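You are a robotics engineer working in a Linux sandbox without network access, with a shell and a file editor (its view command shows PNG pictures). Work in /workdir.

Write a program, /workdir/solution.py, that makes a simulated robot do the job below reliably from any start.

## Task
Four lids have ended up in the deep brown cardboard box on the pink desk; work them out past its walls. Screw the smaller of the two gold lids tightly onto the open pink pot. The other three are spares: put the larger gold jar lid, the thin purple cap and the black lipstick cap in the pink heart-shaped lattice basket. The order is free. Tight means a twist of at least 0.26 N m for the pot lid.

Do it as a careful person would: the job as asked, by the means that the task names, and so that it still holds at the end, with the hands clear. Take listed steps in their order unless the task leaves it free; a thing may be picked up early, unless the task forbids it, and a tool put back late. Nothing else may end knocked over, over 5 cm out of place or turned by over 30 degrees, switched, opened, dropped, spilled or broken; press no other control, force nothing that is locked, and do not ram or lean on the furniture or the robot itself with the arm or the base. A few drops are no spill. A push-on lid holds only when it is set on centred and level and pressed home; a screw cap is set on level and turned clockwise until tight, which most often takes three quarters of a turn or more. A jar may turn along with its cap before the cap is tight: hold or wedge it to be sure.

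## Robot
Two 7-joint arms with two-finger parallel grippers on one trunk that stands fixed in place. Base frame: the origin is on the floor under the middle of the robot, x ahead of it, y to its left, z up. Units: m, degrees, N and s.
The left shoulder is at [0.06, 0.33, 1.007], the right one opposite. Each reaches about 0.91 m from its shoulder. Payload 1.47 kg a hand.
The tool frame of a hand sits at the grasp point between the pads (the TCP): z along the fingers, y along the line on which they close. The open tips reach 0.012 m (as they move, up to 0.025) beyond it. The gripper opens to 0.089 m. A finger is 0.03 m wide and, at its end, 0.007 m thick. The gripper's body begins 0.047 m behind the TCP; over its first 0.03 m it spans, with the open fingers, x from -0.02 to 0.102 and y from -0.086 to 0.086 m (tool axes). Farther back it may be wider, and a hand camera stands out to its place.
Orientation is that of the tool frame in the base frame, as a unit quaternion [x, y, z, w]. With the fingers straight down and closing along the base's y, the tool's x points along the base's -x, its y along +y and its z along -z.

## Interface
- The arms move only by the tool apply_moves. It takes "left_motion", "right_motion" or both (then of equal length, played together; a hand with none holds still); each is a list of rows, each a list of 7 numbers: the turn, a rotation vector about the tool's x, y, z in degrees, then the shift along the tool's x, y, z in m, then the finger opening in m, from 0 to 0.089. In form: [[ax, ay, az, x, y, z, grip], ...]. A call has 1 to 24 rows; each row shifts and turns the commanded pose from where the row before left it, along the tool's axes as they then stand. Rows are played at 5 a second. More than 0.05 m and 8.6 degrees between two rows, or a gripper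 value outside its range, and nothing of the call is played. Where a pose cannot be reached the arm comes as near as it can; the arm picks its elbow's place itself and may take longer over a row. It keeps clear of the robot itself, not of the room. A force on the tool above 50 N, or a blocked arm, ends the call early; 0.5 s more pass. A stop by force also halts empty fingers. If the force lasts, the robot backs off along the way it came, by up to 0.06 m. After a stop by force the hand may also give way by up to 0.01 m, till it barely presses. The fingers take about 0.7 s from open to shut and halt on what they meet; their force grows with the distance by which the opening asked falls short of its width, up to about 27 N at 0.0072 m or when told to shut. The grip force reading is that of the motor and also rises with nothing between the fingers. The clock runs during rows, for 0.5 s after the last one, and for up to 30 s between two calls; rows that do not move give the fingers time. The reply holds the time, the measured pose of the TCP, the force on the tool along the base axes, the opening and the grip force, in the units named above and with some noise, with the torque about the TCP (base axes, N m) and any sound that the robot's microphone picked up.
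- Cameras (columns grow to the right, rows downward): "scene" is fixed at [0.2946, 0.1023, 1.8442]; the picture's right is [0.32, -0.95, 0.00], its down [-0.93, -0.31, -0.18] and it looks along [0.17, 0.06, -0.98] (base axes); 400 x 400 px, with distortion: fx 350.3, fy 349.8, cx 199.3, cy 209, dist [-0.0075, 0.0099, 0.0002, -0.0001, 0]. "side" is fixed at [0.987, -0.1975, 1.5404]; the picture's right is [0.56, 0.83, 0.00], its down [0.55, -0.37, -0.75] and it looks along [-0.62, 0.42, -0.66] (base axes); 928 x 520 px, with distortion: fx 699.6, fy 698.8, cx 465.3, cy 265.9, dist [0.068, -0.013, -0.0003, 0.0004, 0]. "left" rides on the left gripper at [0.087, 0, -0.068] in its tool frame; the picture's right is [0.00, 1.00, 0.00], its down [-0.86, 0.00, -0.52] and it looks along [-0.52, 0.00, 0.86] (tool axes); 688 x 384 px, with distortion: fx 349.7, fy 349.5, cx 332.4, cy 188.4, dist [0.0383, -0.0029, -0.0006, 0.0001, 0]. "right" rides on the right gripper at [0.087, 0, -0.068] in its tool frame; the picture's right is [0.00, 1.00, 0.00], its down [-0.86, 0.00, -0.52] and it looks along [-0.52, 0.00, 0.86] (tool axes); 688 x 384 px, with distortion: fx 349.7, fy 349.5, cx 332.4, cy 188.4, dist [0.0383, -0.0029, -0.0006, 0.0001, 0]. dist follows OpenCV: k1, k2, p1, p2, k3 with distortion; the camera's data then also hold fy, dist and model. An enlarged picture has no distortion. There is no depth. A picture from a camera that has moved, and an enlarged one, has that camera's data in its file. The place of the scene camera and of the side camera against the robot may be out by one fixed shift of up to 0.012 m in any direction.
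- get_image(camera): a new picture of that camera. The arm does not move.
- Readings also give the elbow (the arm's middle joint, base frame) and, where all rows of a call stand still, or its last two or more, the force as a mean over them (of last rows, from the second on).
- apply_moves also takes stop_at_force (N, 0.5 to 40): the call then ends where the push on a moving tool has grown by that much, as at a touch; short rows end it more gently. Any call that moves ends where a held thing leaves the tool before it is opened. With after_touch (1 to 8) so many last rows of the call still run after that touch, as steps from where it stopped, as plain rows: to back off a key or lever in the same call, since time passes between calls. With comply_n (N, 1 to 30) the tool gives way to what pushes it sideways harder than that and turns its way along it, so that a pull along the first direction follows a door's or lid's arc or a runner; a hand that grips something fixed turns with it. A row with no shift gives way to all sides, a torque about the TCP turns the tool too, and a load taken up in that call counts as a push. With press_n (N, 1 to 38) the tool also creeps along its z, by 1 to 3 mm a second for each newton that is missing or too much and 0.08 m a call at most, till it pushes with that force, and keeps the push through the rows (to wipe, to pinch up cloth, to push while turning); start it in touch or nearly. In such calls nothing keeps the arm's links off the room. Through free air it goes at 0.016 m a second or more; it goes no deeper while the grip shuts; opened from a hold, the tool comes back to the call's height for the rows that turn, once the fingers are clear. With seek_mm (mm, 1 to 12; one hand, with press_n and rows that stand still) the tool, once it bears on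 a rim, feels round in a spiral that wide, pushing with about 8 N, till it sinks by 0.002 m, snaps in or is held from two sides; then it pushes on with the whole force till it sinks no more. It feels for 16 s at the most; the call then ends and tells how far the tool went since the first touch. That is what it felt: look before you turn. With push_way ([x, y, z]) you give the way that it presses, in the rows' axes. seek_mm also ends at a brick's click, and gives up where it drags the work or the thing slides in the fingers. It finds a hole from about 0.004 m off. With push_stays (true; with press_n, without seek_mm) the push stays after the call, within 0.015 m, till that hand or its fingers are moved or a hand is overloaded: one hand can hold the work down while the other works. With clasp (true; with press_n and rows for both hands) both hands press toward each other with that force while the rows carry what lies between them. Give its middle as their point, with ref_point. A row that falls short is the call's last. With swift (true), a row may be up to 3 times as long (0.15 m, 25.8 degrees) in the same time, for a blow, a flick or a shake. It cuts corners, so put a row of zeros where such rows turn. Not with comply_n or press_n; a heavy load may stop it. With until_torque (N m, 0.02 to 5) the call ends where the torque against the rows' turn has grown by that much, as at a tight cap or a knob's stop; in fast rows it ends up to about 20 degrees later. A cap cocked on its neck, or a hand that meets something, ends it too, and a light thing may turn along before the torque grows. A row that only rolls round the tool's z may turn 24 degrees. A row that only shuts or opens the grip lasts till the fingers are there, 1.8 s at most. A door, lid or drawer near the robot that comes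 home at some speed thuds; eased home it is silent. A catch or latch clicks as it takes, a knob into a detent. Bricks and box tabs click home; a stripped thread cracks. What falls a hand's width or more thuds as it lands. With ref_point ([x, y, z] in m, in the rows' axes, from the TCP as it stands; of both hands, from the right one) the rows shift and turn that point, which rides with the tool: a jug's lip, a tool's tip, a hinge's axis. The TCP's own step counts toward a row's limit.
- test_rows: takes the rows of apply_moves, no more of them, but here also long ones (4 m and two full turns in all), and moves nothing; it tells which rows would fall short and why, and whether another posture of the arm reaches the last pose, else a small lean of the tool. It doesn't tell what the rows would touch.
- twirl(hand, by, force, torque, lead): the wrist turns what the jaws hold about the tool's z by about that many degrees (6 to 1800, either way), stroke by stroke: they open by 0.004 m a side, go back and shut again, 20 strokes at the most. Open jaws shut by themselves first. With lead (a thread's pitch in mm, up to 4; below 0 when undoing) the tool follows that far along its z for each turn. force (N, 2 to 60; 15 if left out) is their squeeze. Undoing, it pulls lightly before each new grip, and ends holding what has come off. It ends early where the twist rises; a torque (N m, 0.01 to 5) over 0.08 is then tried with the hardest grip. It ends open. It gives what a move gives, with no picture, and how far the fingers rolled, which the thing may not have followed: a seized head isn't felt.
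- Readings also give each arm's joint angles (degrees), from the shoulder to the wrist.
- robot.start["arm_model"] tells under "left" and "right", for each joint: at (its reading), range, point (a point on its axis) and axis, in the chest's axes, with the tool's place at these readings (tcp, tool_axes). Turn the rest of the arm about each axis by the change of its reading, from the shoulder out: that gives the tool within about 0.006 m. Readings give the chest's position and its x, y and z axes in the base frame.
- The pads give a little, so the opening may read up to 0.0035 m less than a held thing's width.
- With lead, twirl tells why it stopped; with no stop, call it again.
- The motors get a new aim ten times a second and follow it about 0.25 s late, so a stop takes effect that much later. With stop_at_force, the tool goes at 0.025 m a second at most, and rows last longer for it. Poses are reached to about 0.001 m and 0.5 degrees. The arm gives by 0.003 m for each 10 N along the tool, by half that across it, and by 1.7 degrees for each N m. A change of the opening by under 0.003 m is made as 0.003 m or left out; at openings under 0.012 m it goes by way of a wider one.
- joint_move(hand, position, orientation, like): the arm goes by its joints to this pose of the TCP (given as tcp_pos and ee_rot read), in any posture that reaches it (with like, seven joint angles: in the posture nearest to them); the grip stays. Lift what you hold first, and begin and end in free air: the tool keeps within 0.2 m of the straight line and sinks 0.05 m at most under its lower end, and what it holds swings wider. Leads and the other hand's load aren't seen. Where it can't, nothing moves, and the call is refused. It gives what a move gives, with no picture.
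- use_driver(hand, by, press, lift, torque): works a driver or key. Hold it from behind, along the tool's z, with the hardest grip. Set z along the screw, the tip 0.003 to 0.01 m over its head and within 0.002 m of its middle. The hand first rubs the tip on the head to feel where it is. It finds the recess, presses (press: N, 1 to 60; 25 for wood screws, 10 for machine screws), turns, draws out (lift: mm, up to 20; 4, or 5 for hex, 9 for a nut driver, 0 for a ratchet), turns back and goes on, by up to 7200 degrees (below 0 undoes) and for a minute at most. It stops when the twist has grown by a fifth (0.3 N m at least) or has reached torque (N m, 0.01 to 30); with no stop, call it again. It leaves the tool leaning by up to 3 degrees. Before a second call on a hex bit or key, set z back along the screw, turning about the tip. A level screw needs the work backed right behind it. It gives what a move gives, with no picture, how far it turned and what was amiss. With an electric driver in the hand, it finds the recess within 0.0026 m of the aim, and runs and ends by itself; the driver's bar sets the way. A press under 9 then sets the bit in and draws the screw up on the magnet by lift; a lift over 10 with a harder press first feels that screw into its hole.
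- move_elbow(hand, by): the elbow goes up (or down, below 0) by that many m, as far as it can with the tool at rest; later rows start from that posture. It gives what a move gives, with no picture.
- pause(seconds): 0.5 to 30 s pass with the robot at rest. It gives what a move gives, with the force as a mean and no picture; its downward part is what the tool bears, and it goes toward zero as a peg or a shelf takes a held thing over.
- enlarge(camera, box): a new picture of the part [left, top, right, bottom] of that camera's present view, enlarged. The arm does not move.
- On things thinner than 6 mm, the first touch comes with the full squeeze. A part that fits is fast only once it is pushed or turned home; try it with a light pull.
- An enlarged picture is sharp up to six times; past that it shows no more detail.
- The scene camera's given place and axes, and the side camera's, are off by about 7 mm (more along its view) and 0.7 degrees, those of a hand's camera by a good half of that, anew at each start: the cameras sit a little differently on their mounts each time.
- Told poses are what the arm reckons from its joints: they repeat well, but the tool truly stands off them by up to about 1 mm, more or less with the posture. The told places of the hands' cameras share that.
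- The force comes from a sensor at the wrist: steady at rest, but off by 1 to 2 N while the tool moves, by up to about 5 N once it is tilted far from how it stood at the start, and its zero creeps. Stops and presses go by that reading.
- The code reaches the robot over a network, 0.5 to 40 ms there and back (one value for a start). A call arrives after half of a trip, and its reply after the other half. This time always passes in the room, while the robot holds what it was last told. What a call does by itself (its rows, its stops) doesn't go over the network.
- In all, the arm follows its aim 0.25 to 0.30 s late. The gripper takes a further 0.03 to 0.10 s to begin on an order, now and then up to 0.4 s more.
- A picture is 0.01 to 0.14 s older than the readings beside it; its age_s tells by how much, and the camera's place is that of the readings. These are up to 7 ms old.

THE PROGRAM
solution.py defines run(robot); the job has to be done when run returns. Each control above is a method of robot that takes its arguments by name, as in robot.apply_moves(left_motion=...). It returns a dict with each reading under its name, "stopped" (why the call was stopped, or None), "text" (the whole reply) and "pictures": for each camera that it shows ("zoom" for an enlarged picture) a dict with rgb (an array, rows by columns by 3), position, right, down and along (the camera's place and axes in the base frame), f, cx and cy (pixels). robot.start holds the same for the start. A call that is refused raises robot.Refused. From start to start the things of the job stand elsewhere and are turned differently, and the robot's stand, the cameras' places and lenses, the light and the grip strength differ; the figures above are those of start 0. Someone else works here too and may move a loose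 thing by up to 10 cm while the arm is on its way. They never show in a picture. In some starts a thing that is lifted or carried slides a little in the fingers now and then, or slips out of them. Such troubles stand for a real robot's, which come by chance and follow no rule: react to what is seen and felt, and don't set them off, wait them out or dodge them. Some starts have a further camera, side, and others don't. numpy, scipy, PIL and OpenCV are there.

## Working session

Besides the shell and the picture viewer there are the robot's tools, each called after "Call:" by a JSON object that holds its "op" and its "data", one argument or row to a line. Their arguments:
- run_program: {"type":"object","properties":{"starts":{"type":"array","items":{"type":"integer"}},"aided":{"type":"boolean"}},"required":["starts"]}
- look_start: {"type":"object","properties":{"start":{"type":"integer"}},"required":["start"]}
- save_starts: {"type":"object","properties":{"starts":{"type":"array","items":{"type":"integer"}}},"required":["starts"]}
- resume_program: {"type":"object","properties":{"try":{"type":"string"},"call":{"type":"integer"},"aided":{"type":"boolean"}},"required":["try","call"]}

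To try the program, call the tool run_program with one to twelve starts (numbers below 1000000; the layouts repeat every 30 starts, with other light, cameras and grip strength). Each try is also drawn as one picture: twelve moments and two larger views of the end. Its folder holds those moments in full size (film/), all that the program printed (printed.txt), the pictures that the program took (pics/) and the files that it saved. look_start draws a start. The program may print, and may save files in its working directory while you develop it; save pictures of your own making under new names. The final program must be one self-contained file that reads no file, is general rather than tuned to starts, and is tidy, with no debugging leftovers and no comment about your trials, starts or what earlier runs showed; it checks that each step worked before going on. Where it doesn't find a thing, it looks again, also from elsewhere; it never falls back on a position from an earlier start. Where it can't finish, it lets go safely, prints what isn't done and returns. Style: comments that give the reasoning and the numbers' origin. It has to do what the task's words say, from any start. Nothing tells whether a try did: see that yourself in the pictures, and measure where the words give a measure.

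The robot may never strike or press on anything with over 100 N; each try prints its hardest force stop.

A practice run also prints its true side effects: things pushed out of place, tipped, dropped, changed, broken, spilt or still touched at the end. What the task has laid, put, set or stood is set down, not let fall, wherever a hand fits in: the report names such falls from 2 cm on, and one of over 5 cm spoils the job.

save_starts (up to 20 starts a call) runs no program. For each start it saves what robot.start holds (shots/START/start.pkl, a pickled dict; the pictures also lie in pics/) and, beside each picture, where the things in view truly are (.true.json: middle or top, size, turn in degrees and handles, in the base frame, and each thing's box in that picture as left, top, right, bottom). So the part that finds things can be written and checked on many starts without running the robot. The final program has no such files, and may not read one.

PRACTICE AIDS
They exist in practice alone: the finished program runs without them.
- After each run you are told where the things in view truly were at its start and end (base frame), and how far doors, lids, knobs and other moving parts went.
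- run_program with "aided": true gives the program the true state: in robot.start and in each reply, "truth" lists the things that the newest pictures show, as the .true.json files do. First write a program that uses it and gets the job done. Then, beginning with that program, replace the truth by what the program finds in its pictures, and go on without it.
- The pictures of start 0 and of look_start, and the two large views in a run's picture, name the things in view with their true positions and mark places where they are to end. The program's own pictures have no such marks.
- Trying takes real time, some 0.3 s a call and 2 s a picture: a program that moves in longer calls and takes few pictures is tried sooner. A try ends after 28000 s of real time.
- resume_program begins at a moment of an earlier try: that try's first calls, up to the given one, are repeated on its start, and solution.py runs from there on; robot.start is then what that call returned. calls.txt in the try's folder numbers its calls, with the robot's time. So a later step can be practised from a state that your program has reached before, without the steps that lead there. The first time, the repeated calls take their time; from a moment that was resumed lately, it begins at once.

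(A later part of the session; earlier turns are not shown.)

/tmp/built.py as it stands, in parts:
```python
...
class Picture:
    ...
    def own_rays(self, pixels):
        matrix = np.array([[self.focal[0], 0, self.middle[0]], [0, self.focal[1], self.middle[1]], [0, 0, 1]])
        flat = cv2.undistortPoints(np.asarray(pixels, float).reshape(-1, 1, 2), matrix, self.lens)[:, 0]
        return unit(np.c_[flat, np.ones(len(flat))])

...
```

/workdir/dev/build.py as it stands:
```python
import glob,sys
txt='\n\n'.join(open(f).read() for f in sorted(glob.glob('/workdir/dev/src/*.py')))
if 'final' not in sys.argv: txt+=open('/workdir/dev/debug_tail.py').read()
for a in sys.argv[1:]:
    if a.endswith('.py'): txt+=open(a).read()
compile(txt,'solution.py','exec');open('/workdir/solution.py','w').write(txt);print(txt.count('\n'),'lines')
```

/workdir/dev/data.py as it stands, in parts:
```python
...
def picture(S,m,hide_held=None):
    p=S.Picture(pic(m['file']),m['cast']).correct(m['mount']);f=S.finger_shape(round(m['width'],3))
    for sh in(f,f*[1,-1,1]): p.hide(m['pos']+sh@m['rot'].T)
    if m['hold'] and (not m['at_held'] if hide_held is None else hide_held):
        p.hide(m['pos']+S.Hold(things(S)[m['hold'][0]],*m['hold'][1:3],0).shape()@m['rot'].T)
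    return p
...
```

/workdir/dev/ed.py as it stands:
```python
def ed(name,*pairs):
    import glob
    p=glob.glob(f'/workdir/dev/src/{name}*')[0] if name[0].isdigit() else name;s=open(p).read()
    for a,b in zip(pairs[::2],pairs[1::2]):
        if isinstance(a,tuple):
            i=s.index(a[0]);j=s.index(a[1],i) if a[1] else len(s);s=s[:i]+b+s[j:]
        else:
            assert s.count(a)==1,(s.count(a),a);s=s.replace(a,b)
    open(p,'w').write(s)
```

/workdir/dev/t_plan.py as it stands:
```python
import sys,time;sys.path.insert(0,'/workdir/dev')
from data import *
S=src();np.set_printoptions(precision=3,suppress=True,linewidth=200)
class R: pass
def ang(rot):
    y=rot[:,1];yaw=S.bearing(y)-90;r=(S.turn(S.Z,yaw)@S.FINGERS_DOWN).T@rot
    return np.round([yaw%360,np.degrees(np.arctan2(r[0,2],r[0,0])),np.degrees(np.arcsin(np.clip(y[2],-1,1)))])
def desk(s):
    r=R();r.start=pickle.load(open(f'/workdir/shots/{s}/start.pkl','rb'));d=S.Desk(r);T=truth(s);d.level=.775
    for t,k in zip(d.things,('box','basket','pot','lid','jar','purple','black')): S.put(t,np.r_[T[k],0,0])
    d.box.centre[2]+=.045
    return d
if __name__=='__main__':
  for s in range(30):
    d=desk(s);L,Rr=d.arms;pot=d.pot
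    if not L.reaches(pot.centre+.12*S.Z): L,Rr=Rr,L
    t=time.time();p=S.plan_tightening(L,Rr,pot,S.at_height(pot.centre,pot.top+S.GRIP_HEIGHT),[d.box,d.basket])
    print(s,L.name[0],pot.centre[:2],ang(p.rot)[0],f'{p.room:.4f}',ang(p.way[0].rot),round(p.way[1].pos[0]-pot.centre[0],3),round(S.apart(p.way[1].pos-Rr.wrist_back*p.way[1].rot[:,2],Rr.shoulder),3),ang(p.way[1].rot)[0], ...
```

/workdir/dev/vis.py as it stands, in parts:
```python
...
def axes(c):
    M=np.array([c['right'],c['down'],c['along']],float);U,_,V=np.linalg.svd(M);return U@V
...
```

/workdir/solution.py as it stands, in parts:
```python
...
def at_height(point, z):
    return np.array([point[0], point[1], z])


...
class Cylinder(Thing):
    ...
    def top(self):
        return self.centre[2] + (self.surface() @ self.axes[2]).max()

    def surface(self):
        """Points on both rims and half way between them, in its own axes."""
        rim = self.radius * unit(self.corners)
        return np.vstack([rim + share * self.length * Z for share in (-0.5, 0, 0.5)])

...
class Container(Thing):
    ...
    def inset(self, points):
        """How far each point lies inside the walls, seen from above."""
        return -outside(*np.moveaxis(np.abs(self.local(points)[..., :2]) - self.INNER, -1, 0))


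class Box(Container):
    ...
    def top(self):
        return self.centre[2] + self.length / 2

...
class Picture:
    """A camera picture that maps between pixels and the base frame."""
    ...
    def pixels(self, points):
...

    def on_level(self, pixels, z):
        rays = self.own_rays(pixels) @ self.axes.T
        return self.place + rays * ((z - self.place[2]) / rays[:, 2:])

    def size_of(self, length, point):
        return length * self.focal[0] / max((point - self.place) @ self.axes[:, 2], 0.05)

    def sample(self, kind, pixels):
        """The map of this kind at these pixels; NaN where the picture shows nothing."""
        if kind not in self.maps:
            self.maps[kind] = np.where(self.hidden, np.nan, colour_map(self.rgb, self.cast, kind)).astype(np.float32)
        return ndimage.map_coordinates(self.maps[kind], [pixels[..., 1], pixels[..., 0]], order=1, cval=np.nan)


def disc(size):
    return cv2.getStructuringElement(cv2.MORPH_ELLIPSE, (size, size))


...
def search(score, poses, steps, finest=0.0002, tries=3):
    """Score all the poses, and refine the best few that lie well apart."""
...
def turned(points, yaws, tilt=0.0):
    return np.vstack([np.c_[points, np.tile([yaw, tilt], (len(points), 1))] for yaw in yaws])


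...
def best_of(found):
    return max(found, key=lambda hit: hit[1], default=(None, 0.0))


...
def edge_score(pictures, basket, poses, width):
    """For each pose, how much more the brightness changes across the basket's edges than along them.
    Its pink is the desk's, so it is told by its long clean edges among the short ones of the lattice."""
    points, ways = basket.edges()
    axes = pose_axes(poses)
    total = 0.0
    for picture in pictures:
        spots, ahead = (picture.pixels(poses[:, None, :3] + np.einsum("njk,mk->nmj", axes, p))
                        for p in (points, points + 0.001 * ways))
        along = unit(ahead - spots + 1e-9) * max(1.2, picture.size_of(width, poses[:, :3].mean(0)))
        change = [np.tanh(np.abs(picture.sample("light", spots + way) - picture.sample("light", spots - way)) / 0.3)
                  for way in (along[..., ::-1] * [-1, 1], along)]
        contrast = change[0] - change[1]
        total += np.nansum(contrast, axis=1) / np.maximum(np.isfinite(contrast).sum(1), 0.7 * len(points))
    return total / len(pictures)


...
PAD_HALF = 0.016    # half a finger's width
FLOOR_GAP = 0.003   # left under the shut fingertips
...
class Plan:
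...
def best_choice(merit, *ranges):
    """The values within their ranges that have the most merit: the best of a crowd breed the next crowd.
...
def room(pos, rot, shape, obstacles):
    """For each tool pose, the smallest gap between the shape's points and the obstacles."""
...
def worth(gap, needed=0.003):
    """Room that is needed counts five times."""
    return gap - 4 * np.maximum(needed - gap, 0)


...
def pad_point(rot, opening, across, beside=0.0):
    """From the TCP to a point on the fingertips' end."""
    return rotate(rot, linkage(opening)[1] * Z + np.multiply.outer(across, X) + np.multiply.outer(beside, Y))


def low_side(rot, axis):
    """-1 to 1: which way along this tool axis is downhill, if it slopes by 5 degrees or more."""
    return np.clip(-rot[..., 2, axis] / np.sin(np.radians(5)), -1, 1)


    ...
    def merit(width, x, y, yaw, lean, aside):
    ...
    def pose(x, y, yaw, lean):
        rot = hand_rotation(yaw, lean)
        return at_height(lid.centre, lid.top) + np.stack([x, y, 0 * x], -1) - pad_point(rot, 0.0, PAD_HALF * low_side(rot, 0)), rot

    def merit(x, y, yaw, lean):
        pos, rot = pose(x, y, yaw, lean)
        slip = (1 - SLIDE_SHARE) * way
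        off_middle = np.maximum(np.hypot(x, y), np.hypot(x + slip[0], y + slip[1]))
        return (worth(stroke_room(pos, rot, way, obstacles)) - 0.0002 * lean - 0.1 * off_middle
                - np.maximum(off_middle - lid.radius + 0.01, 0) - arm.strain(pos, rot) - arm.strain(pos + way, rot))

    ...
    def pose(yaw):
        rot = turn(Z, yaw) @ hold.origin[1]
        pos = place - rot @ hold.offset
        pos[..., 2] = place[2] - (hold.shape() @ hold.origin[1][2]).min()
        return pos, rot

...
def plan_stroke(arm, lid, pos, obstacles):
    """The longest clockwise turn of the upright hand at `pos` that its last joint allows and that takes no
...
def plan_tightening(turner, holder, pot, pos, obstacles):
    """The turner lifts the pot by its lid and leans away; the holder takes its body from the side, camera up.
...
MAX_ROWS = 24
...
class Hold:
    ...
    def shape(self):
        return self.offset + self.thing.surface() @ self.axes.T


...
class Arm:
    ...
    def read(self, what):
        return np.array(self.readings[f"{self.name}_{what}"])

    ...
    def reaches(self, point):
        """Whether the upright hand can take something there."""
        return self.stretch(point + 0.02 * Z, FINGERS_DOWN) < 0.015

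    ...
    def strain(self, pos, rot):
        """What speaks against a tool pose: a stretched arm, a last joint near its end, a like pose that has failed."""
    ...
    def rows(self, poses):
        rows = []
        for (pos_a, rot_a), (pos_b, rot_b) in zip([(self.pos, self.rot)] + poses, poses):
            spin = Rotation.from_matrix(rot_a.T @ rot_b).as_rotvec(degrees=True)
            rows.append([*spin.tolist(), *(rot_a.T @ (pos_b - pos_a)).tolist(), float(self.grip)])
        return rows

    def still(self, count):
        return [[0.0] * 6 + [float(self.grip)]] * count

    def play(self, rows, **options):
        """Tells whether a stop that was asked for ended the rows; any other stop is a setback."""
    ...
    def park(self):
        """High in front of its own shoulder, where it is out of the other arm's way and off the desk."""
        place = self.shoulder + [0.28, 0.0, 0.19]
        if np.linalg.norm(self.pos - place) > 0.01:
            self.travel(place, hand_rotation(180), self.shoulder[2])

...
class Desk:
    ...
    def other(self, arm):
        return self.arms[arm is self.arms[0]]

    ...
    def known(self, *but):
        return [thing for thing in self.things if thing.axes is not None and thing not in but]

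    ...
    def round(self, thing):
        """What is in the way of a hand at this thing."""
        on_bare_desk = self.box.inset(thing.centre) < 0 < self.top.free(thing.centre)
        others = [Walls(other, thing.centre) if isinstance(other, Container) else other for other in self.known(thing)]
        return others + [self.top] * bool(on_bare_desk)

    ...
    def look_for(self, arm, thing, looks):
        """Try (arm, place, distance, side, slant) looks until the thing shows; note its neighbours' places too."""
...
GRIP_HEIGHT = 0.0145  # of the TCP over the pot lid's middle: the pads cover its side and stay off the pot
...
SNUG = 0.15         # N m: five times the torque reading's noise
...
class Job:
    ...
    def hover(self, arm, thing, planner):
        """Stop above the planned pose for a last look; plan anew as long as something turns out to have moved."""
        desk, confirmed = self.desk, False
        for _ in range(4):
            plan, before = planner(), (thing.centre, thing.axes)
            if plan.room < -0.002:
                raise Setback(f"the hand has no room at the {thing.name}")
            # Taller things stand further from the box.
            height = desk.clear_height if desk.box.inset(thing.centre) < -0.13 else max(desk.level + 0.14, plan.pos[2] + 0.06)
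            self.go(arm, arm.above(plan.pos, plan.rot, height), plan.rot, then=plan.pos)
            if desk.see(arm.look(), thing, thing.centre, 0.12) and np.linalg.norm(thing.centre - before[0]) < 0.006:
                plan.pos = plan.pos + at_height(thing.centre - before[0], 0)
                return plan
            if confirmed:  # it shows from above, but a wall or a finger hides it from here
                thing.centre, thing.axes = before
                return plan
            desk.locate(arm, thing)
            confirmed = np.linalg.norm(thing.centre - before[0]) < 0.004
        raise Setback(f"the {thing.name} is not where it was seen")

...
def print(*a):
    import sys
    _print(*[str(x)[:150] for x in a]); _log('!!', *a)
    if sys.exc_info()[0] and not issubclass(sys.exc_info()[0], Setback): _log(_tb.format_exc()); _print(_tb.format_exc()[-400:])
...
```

View /workdir/runs/027_start22/film.png

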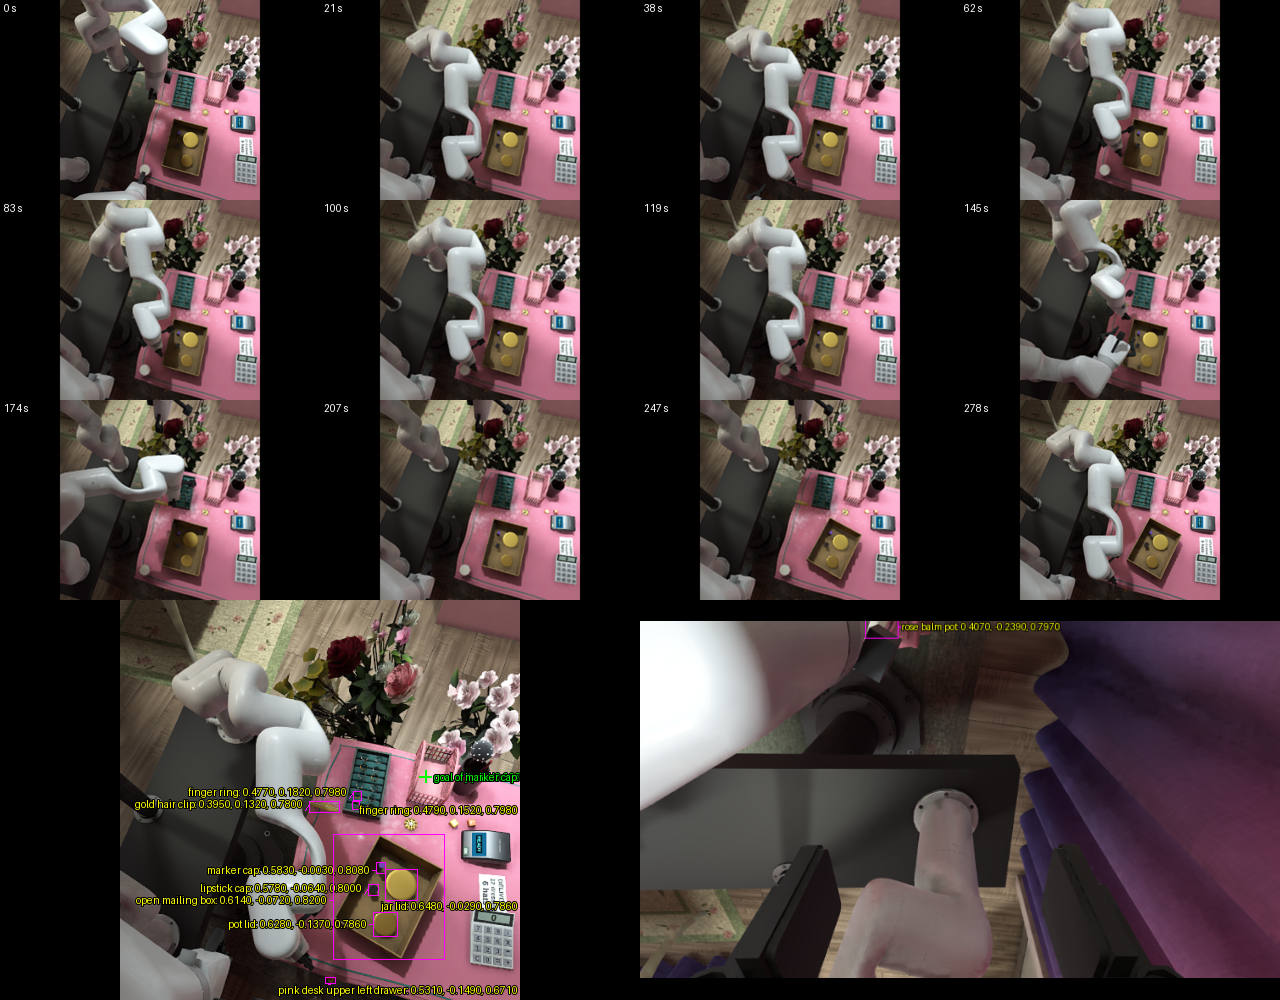

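```bash
cd /workdir/dev; grep -h plan_tight ../runs/027_start*/log.txt | awk '{print $2,$3,$4, $9,$10,$11}' | grep -v '0.0120' | head; cat > /tmp/e.py <<'E'
import sys;sys.path.insert(0,'/workdir/dev')
from ed import ed
ed('60',("        # The holder's elbow goes low","        lifted, holding = plan.way"),
'''
        def planner(arm):
            return plan_tightening(arm, desk.other(arm), pot, stroke_place(pot, lid), desk.known(pot, lid))

        # The holder's elbow goes low and wide, so by choice it is the arm on the side without the basket.
        turner = desk.basket_arm
        if not turner.reaches(pot.centre + 0.12 * Z) or planner(turner).room < 0.002:
            turner = desk.other(turner)
        holder = desk.other(turner)
        holder.park()
        plan = self.hover(turner, lid, lambda: planner(turner))
''',
'plan_stroke(arm, lid, at_height(pot.centre, pot.top + GRIP_HEIGHT), desk.known(pot)))','plan_stroke(arm, lid, stroke_place(pot, pot), desk.known(pot)))',
'plan_stroke(arm, lid, at_height(lid.centre, pot.top + GRIP_HEIGHT), desk.known(pot, lid))','plan_stroke(arm, lid, stroke_place(pot, lid), desk.known(pot, lid))',
'''class Job:
''','''def stroke_place(pot, over):
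    """Where the TCP is while the fingers turn the lid on the standing pot; `over` is the one of the two last seen."""
    return at_height(over.centre, pot.top + GRIP_HEIGHT)


class Job:
''')
E
python3 /tmp/e.py; cat > /tmp/p.py <<'E'
import sys;sys.path.insert(0,'/workdir/dev')
from t_plan import *
d=desk(22);L,Rr=d.arms;pot=d.pot
for p in [(.52,.1),(.48,.1),(.46,.1),(.55,.11),(.6,.1)]:
    pot.centre=np.r_[p,.797]
    print(p,[round(S.plan_tightening(a,b,pot,S.at_height(pot.centre,pot.top+S.GRIP_HEIGHT),[d.box,d.basket]).room,4) for a,b in ((L,Rr),(Rr,L))],Rr.reaches(pot.centre+.12*S.Z))
E
OMP_NUM_THREADS=1 python3 /tmp/p.py; python3 build.py final; awk 'length>125{print FILENAME":"FNR": "length}' src/*.py; python3 -m pyflakes ../solution.py 2>&1 | head
```

```text
[ 0.45 -0.17 room 0.0050 w0.0
[ 0.47 -0.28 room 0.0109 w0.0
[0.52 0.1 0.8335] -0.0018 w0.0 [(array([0.5388,
[ 0.473 -0.037 room 0.0115 w0.0
[ 0.6 -0.17 room 0.0037 w0.0
(0.52, 0.1) [np.float64(-0.0018), np.float64(0.0005)] True
(0.48, 0.1) [np.float64(-0.0016), np.float64(0.0066)] True
(0.46, 0.1) [np.float64(0.012), np.float64(0.0103)] True
(0.55, 0.11) [np.float64(-0.0018), np.float64(0.0066)] True
(0.6, 0.1) [np.float64(-0.0015), np.float64(0.0011)] True
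1774 lines
src/25_find.py:42: 138
src/25_find.py:127: 126
src/25_find.py:132: 126
src/30_plan.py:104: 127
src/30_plan.py:146: 131
src/50_desk.py:203: 126
src/50_desk.py:249: 131
src/60_job.py:51: 126
src/60_job.py:262: 136
src/60_job.py:411: 127
python3.13: No module named pyflakes
```

```bash
cd /workdir/dev; awk 'length>120{print FILENAME":"FNR": "$0}' src/*.py; python3 - <<'E'
import ast,re
src=open('/workdir/solution.py').read();t=ast.parse(src)
names=set()
for n in ast.walk(t):
    if isinstance(n,(ast.FunctionDef,ast.ClassDef)): names.add(n.name)
    if isinstance(n,ast.Name) and isinstance(n.ctx,ast.Store): names.add(n.id)
    if isinstance(n,ast.Attribute) and isinstance(n.ctx,ast.Store): names.add(n.attr)
    if isinstance(n,ast.alias): names.add(n.asname or n.name)
loads={n.id for n in ast.walk(t) if isinstance(n,ast.Name) and isinstance(n.ctx,ast.Load)}|{n.attr for n in ast.walk(t) if isinstance(n,ast.Attribute) and isinstance(n.ctx,ast.Load)}
print(sorted(names-loads))
E
```

```text
src/15_shapes.py:114:         return np.array([[x, y, z] for x in (-0.045, 0.045) for y in (-0.05, -0.017, 0.017, 0.05) for z in (0.02, 0.06, 0.1)]
src/20_picture.py:102:     if kind == "gold":  # card is nearly as yellow, but darker; a highlight washes the yellow out, but no card is that bright
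src/25_find.py:40:         contrast = np.tanh((picture.sample(solid.colour, spots + wide) - picture.sample(solid.colour, spots - wide)) / 0.35)
src/25_find.py:42:             contrast = contrast + np.sqrt(np.abs(picture.sample("green", spots + out) - picture.sample("green", spots - out)) / 40 + 0.05)
src/25_find.py:127:     return search(functools.partial(thing_score, pictures, thing, sharp=True), near, [0.0005, 0.0005, 0, 0, 0], tries=1)[0][0]
src/25_find.py:132:     return best_of(search(functools.partial(outline_score, pictures, box), turned(middles, range(0, 180, 15)), steps, finest))
src/25_find.py:164:         values = np.array([ndimage.map_coordinates(t, np.moveaxis(p.pixels(points)[..., ::-1], -1, 0), order=0, cval=np.nan)
src/30_plan.py:88:     pos[..., 2] = 2 * thing.centre[2] - thing.top + FLOOR_GAP - pad_point(rot, width, PAD_HALF * low_side(rot, 0))[..., 2]
src/30_plan.py:104:     gap = np.min([room(thing.centre + share * way, thing.axes, thing.surface(), obstacles) for share in (0.4, 0.7, 1)], axis=0)
src/30_plan.py:120:         cost = 0.0003 * np.abs(lean - leans[1]) + (0.05 if thing.lying else 0.5) * np.abs(aside) + arm.strain(pos + way, rot)
src/30_plan.py:141:     """How to set the shut fingertips' lowest corner on a lid so that they stay on it, and clear of the rest, all the way."""
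src/30_plan.py:146:         return at_height(lid.centre, lid.top) + np.stack([x, y, 0 * x], -1) - pad_point(rot, 0.0, PAD_HALF * low_side(rot, 0)), rot
src/30_plan.py:196:     pos, rot = pose(*best_choice(lambda yaw: gap(*pose(yaw)) - arm.strain(*pose(yaw)) - 1e-6 * np.abs(yaw), (-180, 180)))
src/30_plan.py:211:         pos[..., 2] = basket.centre[2] + basket.FLOOR + np.maximum(height, 0) - (rot[..., 2, :] @ hold.shape().T).min(-1)
src/30_plan.py:224:         return worth(np.minimum(gap(pos, rot), 0.003), 0.001) - 0.1 * np.maximum(height, 0) - fault - arm.strain(pos, rot)
src/30_plan.py:267:         # Pointing straight away from its shoulder keeps the holder's elbow up, if its wrist stays clear of the shoulder.
src/40_arm.py:107:             self.readings.update(self.robot.apply_moves(**{self.name + "_motion": rows[first:first + MAX_ROWS]}, **options))
src/50_desk.py:22:         parts, _ = ndimage.label(ndimage.binary_closing(bare.reshape(self.CELLS, -1), np.ones((3, 3))))  # over its trim line
src/50_desk.py:24:         self.extent = cv2.fillConvexPoly(np.zeros(bare.shape), cv2.convexHull(cv2.findNonZero(bare.astype(np.uint8))), 1)
src/50_desk.py:91:         """A touch a little off the expected height corrects the desk's level; further up, the thing lies on something."""
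src/50_desk.py:203:             pictures = [Picture(self.robot.get_image(camera=name)["pictures"][name]) for name in self.robot.start["pictures"]]
src/50_desk.py:249:         return self.look_for(arm, thing, [(arm, thing.centre, 0.28, side, slant) for side, slant in ((0, 0), (70, 20), (-70, 20))])
src/60_job.py:51:             height = desk.clear_height if desk.box.inset(thing.centre) < -0.13 else max(desk.level + 0.14, plan.pos[2] + 0.06)
src/60_job.py:71:         """Draw a thing away from the walls with the shut fingertips on its top. That also tells which way up a lid lies."""
src/60_job.py:262:         arm.play(arm.still(2) + [[0, 0, 10, 0, 0, 0, 0]] * min(max(plan.way // 10, 2), 20) + arm.still(1), press_n=8, until_torque=SNUG)
src/60_job.py:411:     steps = {f"put the {thing.name} in the basket": functools.partial(job.stow, thing) for thing in (desk.jar_lid, *desk.caps)}
['_', '__init__', 'on_level']
```

```bash
cd /workdir/dev; cat > /tmp/e.py <<'E'
import sys;sys.path.insert(0,'/workdir/dev')
from ed import ed
ed('15','''        return np.array([[x, y, z] for x in (-0.045, 0.045) for y in (-0.05, -0.017, 0.017, 0.05) for z in (0.02, 0.06, 0.1)]
                        + [[x, y, z] for x in (-0.02, 0.02) for y in (-0.075, 0.075) for z in (0.02, 0.055)])
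''','''        return np.array([*itertools.product((-0.045, 0.045), (-0.05, -0.017, 0.017, 0.05), (0.02, 0.06, 0.1)),
                         *itertools.product((-0.02, 0.02), (-0.075, 0.075), (0.02, 0.055))])
''')
ed('20','''    if kind == "gold":  # card is nearly as yellow, but darker; a highlight washes the yellow out, but no card is that bright
''','''    if kind == "gold":  # card is nearly as yellow, but darker; a highlight washes the yellow out, but outshines card
''',
('    def on_level(','    def size_of('),'',
'''

def disc(size):''','''
    def change(self, kind, pixels, step):
        """By how much that map rises from one step before these pixels to one step past them."""
        return self.sample(kind, pixels + step) - self.sample(kind, pixels - step)


def disc(size):''')
ed('25','np.tanh((picture.sample(solid.colour, spots + wide) - picture.sample(solid.colour, spots - wide)) / 0.35)','np.tanh(picture.change(solid.colour, spots, wide) / 0.35)',
'np.abs(picture.sample("green", spots + out) - picture.sample("green", spots - out))','np.abs(picture.change("green", spots, out))',
'np.abs(picture.sample("light", spots + way) - picture.sample("light", spots - way))','np.abs(picture.change("light", spots, way))',
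'''    return search(functools.partial(thing_score, pictures, thing, sharp=True), near, [0.0005, 0.0005, 0, 0, 0], tries=1)[0][0]
''','''    score = functools.partial(thing_score, pictures, thing, sharp=True)
    return search(score, near, [0.0005, 0.0005, 0, 0, 0], tries=1)[0][0]
''',
'''    return best_of(search(functools.partial(outline_score, pictures, box), turned(middles, range(0, 180, 15)), steps, finest))
''','''    score = functools.partial(outline_score, pictures, box)
    return best_of(search(score, turned(middles, range(0, 180, 15)), steps, finest))
''',
'''        values = np.array([ndimage.map_coordinates(t, np.moveaxis(p.pixels(points)[..., ::-1], -1, 0), order=0, cval=np.nan)
                           for p, t in zip(pictures, textures)])
''','''        cells = [np.moveaxis(picture.pixels(points)[..., ::-1], -1, 0) for picture in pictures]
        values = np.array([ndimage.map_coordinates(*pair, order=0, cval=np.nan) for pair in zip(textures, cells)])
''')
ed('30','''    pos[..., 2] = 2 * thing.centre[2] - thing.top + FLOOR_GAP - pad_point(rot, width, PAD_HALF * low_side(rot, 0))[..., 2]
''','''    floor = 2 * thing.centre[2] - thing.top
    pos[..., 2] = floor + FLOOR_GAP - pad_point(rot, width, PAD_HALF * low_side(rot, 0))[..., 2]
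''',
'''    gap = np.min([room(thing.centre + share * way, thing.axes, thing.surface(), obstacles) for share in (0.4, 0.7, 1)], axis=0)
''','''    places = [thing.centre + share * way for share in (0.4, 0.7, 1)]
    gap = np.min([room(place, thing.axes, thing.surface(), obstacles) for place in places], axis=0)
''',
'''        cost = 0.0003 * np.abs(lean - leans[1]) + (0.05 if thing.lying else 0.5) * np.abs(aside) + arm.strain(pos + way, rot)
''','''        cost = (0.0003 * np.abs(lean - leans[1]) + (0.05 if thing.lying else 0.5) * np.abs(aside)
                + arm.strain(pos + way, rot))
''',
'''so that they stay on it, and clear of the rest, all the way."""''','''so that they stay on it and clear of the rest."""''',
'''        return at_height(lid.centre, lid.top) + np.stack([x, y, 0 * x], -1) - pad_point(rot, 0.0, PAD_HALF * low_side(rot, 0)), rot
''','''        contact = at_height(lid.centre, lid.top) + np.stack([x, y, 0 * x], -1)
        return contact - pad_point(rot, 0.0, PAD_HALF * low_side(rot, 0)), rot
''',
'''    pos, rot = pose(*best_choice(lambda yaw: gap(*pose(yaw)) - arm.strain(*pose(yaw)) - 1e-6 * np.abs(yaw), (-180, 180)))
''','''    def merit(yaw):
        return gap(*pose(yaw)) - arm.strain(*pose(yaw)) - 1e-6 * np.abs(yaw)

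    pos, rot = pose(*best_choice(merit, (-180, 180)))
''',
'''        pos[..., 2] = basket.centre[2] + basket.FLOOR + np.maximum(height, 0) - (rot[..., 2, :] @ hold.shape().T).min(-1)
''','''        lowest = (rot[..., 2, :] @ hold.shape().T).min(-1)
        pos[..., 2] = basket.centre[2] + basket.FLOOR + np.maximum(height, 0) - lowest
''',
'''        return worth(np.minimum(gap(pos, rot), 0.003), 0.001) - 0.1 * np.maximum(height, 0) - fault - arm.strain(pos, rot)
''','''        cost = 0.1 * np.maximum(height, 0) + fault + arm.strain(pos, rot)
        return worth(np.minimum(gap(pos, rot), 0.003), 0.001) - cost
''',
"keeps the holder's elbow up, if its wrist stays clear of the shoulder.","keeps the holder's elbow up, but its wrist must not come too near.")
ed('40','''            self.readings.update(self.robot.apply_moves(**{self.name + "_motion": rows[first:first + MAX_ROWS]}, **options))
''','''            motion = {self.name + "_motion": rows[first:first + MAX_ROWS]}
            self.readings.update(self.robot.apply_moves(**motion, **options))
''')
ed('50','''        parts, _ = ndimage.label(ndimage.binary_closing(bare.reshape(self.CELLS, -1), np.ones((3, 3))))  # over its trim line
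''','''        bare = ndimage.binary_closing(bare.reshape(self.CELLS, -1), np.ones((3, 3)))  # over its trim line
        parts, _ = ndimage.label(bare)
''',
'''        self.extent = cv2.fillConvexPoly(np.zeros(bare.shape), cv2.convexHull(cv2.findNonZero(bare.astype(np.uint8))), 1)
''','''        hull = cv2.convexHull(cv2.findNonZero(bare.astype(np.uint8)))
        self.extent = cv2.fillConvexPoly(np.zeros(bare.shape), hull, 1)
''',
"corrects the desk's level; further up, the thing lies on something.","corrects the desk's level; higher up, the thing lies on another.",
'''            pictures = [Picture(self.robot.get_image(camera=name)["pictures"][name]) for name in self.robot.start["pictures"]]
''','''            cameras = self.robot.start["pictures"]
            pictures = [Picture(self.robot.get_image(camera=name)["pictures"][name]) for name in cameras]
''',
'''        return self.look_for(arm, thing, [(arm, thing.centre, 0.28, side, slant) for side, slant in ((0, 0), (70, 20), (-70, 20))])
''','''        angles = (0, 0), (70, 20), (-70, 20)
        return self.look_for(arm, thing, [(arm, thing.centre, 0.28, side, slant) for side, slant in angles])
''')
ed('60','''            # Taller things stand further from the box.
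            height = desk.clear_height if desk.box.inset(thing.centre) < -0.13 else max(desk.level + 0.14, plan.pos[2] + 0.06)
''','''            far_from_box = desk.box.inset(thing.centre) < -0.13  # that is where the taller things stand
            height = desk.clear_height if far_from_box else max(desk.level + 0.14, plan.pos[2] + 0.06)
''',
'''"""Draw a thing away from the walls with the shut fingertips on its top. That also tells which way up a lid lies."""''',
'''"""Draw a thing off the walls with the shut fingertips on its top. That also tells which way up a lid lies."""''',
'''        arm.play(arm.still(2) + [[0, 0, 10, 0, 0, 0, 0]] * min(max(plan.way // 10, 2), 20) + arm.still(1), press_n=8, until_torque=SNUG)
''','''        stroke = [[0, 0, 10, 0, 0, 0, 0]] * min(max(plan.way // 10, 2), 20)
        arm.play(arm.still(2) + stroke + arm.still(1), press_n=8, until_torque=SNUG)
''',
'''    steps = {f"put the {thing.name} in the basket": functools.partial(job.stow, thing) for thing in (desk.jar_lid, *desk.caps)}
''','''    spares = desk.jar_lid, *desk.caps
    steps = {f"put the {thing.name} in the basket": functools.partial(job.stow, thing) for thing in spares}
''')
E
python3 /tmp/e.py; awk 'length>120{print FILENAME":"FNR": "$0}' src/*.py; grep -n on_level *.py | cut -c1-60; python3 build.py; cp -r src /tmp/src_028; python3 -c "import ast;ast.parse(open('/workdir/solution.py').read())"; sed -n 1,30p t_flow.py | cut -c1-200
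```

```text
t_black2.py:39:            S.colour_map,S.thing_score=V[name
t_box.py:8:        p=picture(S,m);d.level=m['level'];mid=p.o
t_decoy.py:22:        mid=p.on_level([p.middle],d.level)[0];
t_gold.py:40:        mid=p.on_level([p.middle],d.level+.045)
t_gold2.py:20:        mid=p.on_level([p.middle],d.level+.045
t_see.py:22:        mid=p.on_level([p.middle],d.level)[0]
1878 lines
import sys,time,itertools;sys.path.insert(0,'/workdir/dev')
from data import *
S=src()
sift=cv2.SIFT_create(contrastThreshold=.02);pts=[]
for d in RUNS:
    s=int(d.split('start')[-1]);T=truth(s);L=calibrated(S,d,'left')
    st=pickle.load(open(f'/workdir/shots/{s}/start.pkl','rb'))
    F=[]
    for p in L:
        k,de=sift.detectAndCompute(cv2.cvtColor(p.rgb,cv2.COLOR_RGB2GRAY),1-p.hidden);F.append((p,p.own_rays([x.pt for x in k])@p.axes.T,de))
    for (a,ra,da),(b,rb,db) in itertools.combinations(F,2):
        if np.linalg.norm(a.place-b.place)<.04: continue
        for m,n in cv2.BFMatcher().knnMatch(da,db,k=2):
            if m.distance<.7*n.distance:
                u,v=ra[m.queryIdx],rb[m.trainIdx];t=np.linalg.lstsq(np.c_[u,-v],b.place-a.place,rcond=None)[0]
                x,y=a.place+t[0]*u,b.place+t[1]*v
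                if t.min()>.08 and np.linalg.norm(x-y)<.001: pts.append((x+y)/2-[*T['box'][:2],0])
P=np.array(pts);P=P[(P[:,2]>.88)]
from scipy.spatial import cKDTree
P=P[np.array([len(i) for i in cKDTree(P).query_ball_point(P,.012)])>=3]
H={}
for x,y,z in P: k=(int(np.floor(x/.05)),int(np.floor(y/.05)));H[k]=max(H.get(k,0),z)
print('     ',' '.join(f'{j*.05:5.2f}' for j in range(15,-3,-1)))
for i in range(8,-8,-1): print(f'{i*.05:5.2f}',' '.join(f'{H[i,j]:5.2f}' if (i,j) in H else '    .' for j in range(15,-3,-1)))
```

```bash
cd /workdir/dev; grep -n "def src" -A8 data.py; cat >> data.py <<'E'

_src0=src
def src(*a,**k):
    S=_src0(*a,**k)
    def on_level(self,pixels,z):
        rays=self.own_rays(pixels)@self.axes.T
        return self.place+rays*((z-self.place[2])/rays[:,2:])
    S.Picture.on_level=on_level
    return S
E
```

```text
2:def src(*names):
3-    m=types.ModuleType('s');sys.modules['s']=m
4-    txt='\n'.join(open(f).read() for f in sorted(glob.glob('/workdir/dev/src/*.py')) if not names or any(n in f for n in names))
5-    open('/tmp/built.py','w').write(txt)
6-    exec(compile(txt,'/tmp/built.py','exec'),m.__dict__);return m
7-def pic(f):
8-    c=json.load(open(f[:-4]+'.json'));c['rgb']=cv2.imread(f)[:,:,::-1].copy();return c
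9-RUNS=sorted(glob.glob('/workdir/runs/01[45]_start*'),key=lambda d:int(d.split('start')[-1]))
10-def views(d,cam): return [pic(f) for f in sorted(glob.glob(f'{d}/pics/*_{cam}.png')) if not os.path.basename(f).startswith('000')]
```

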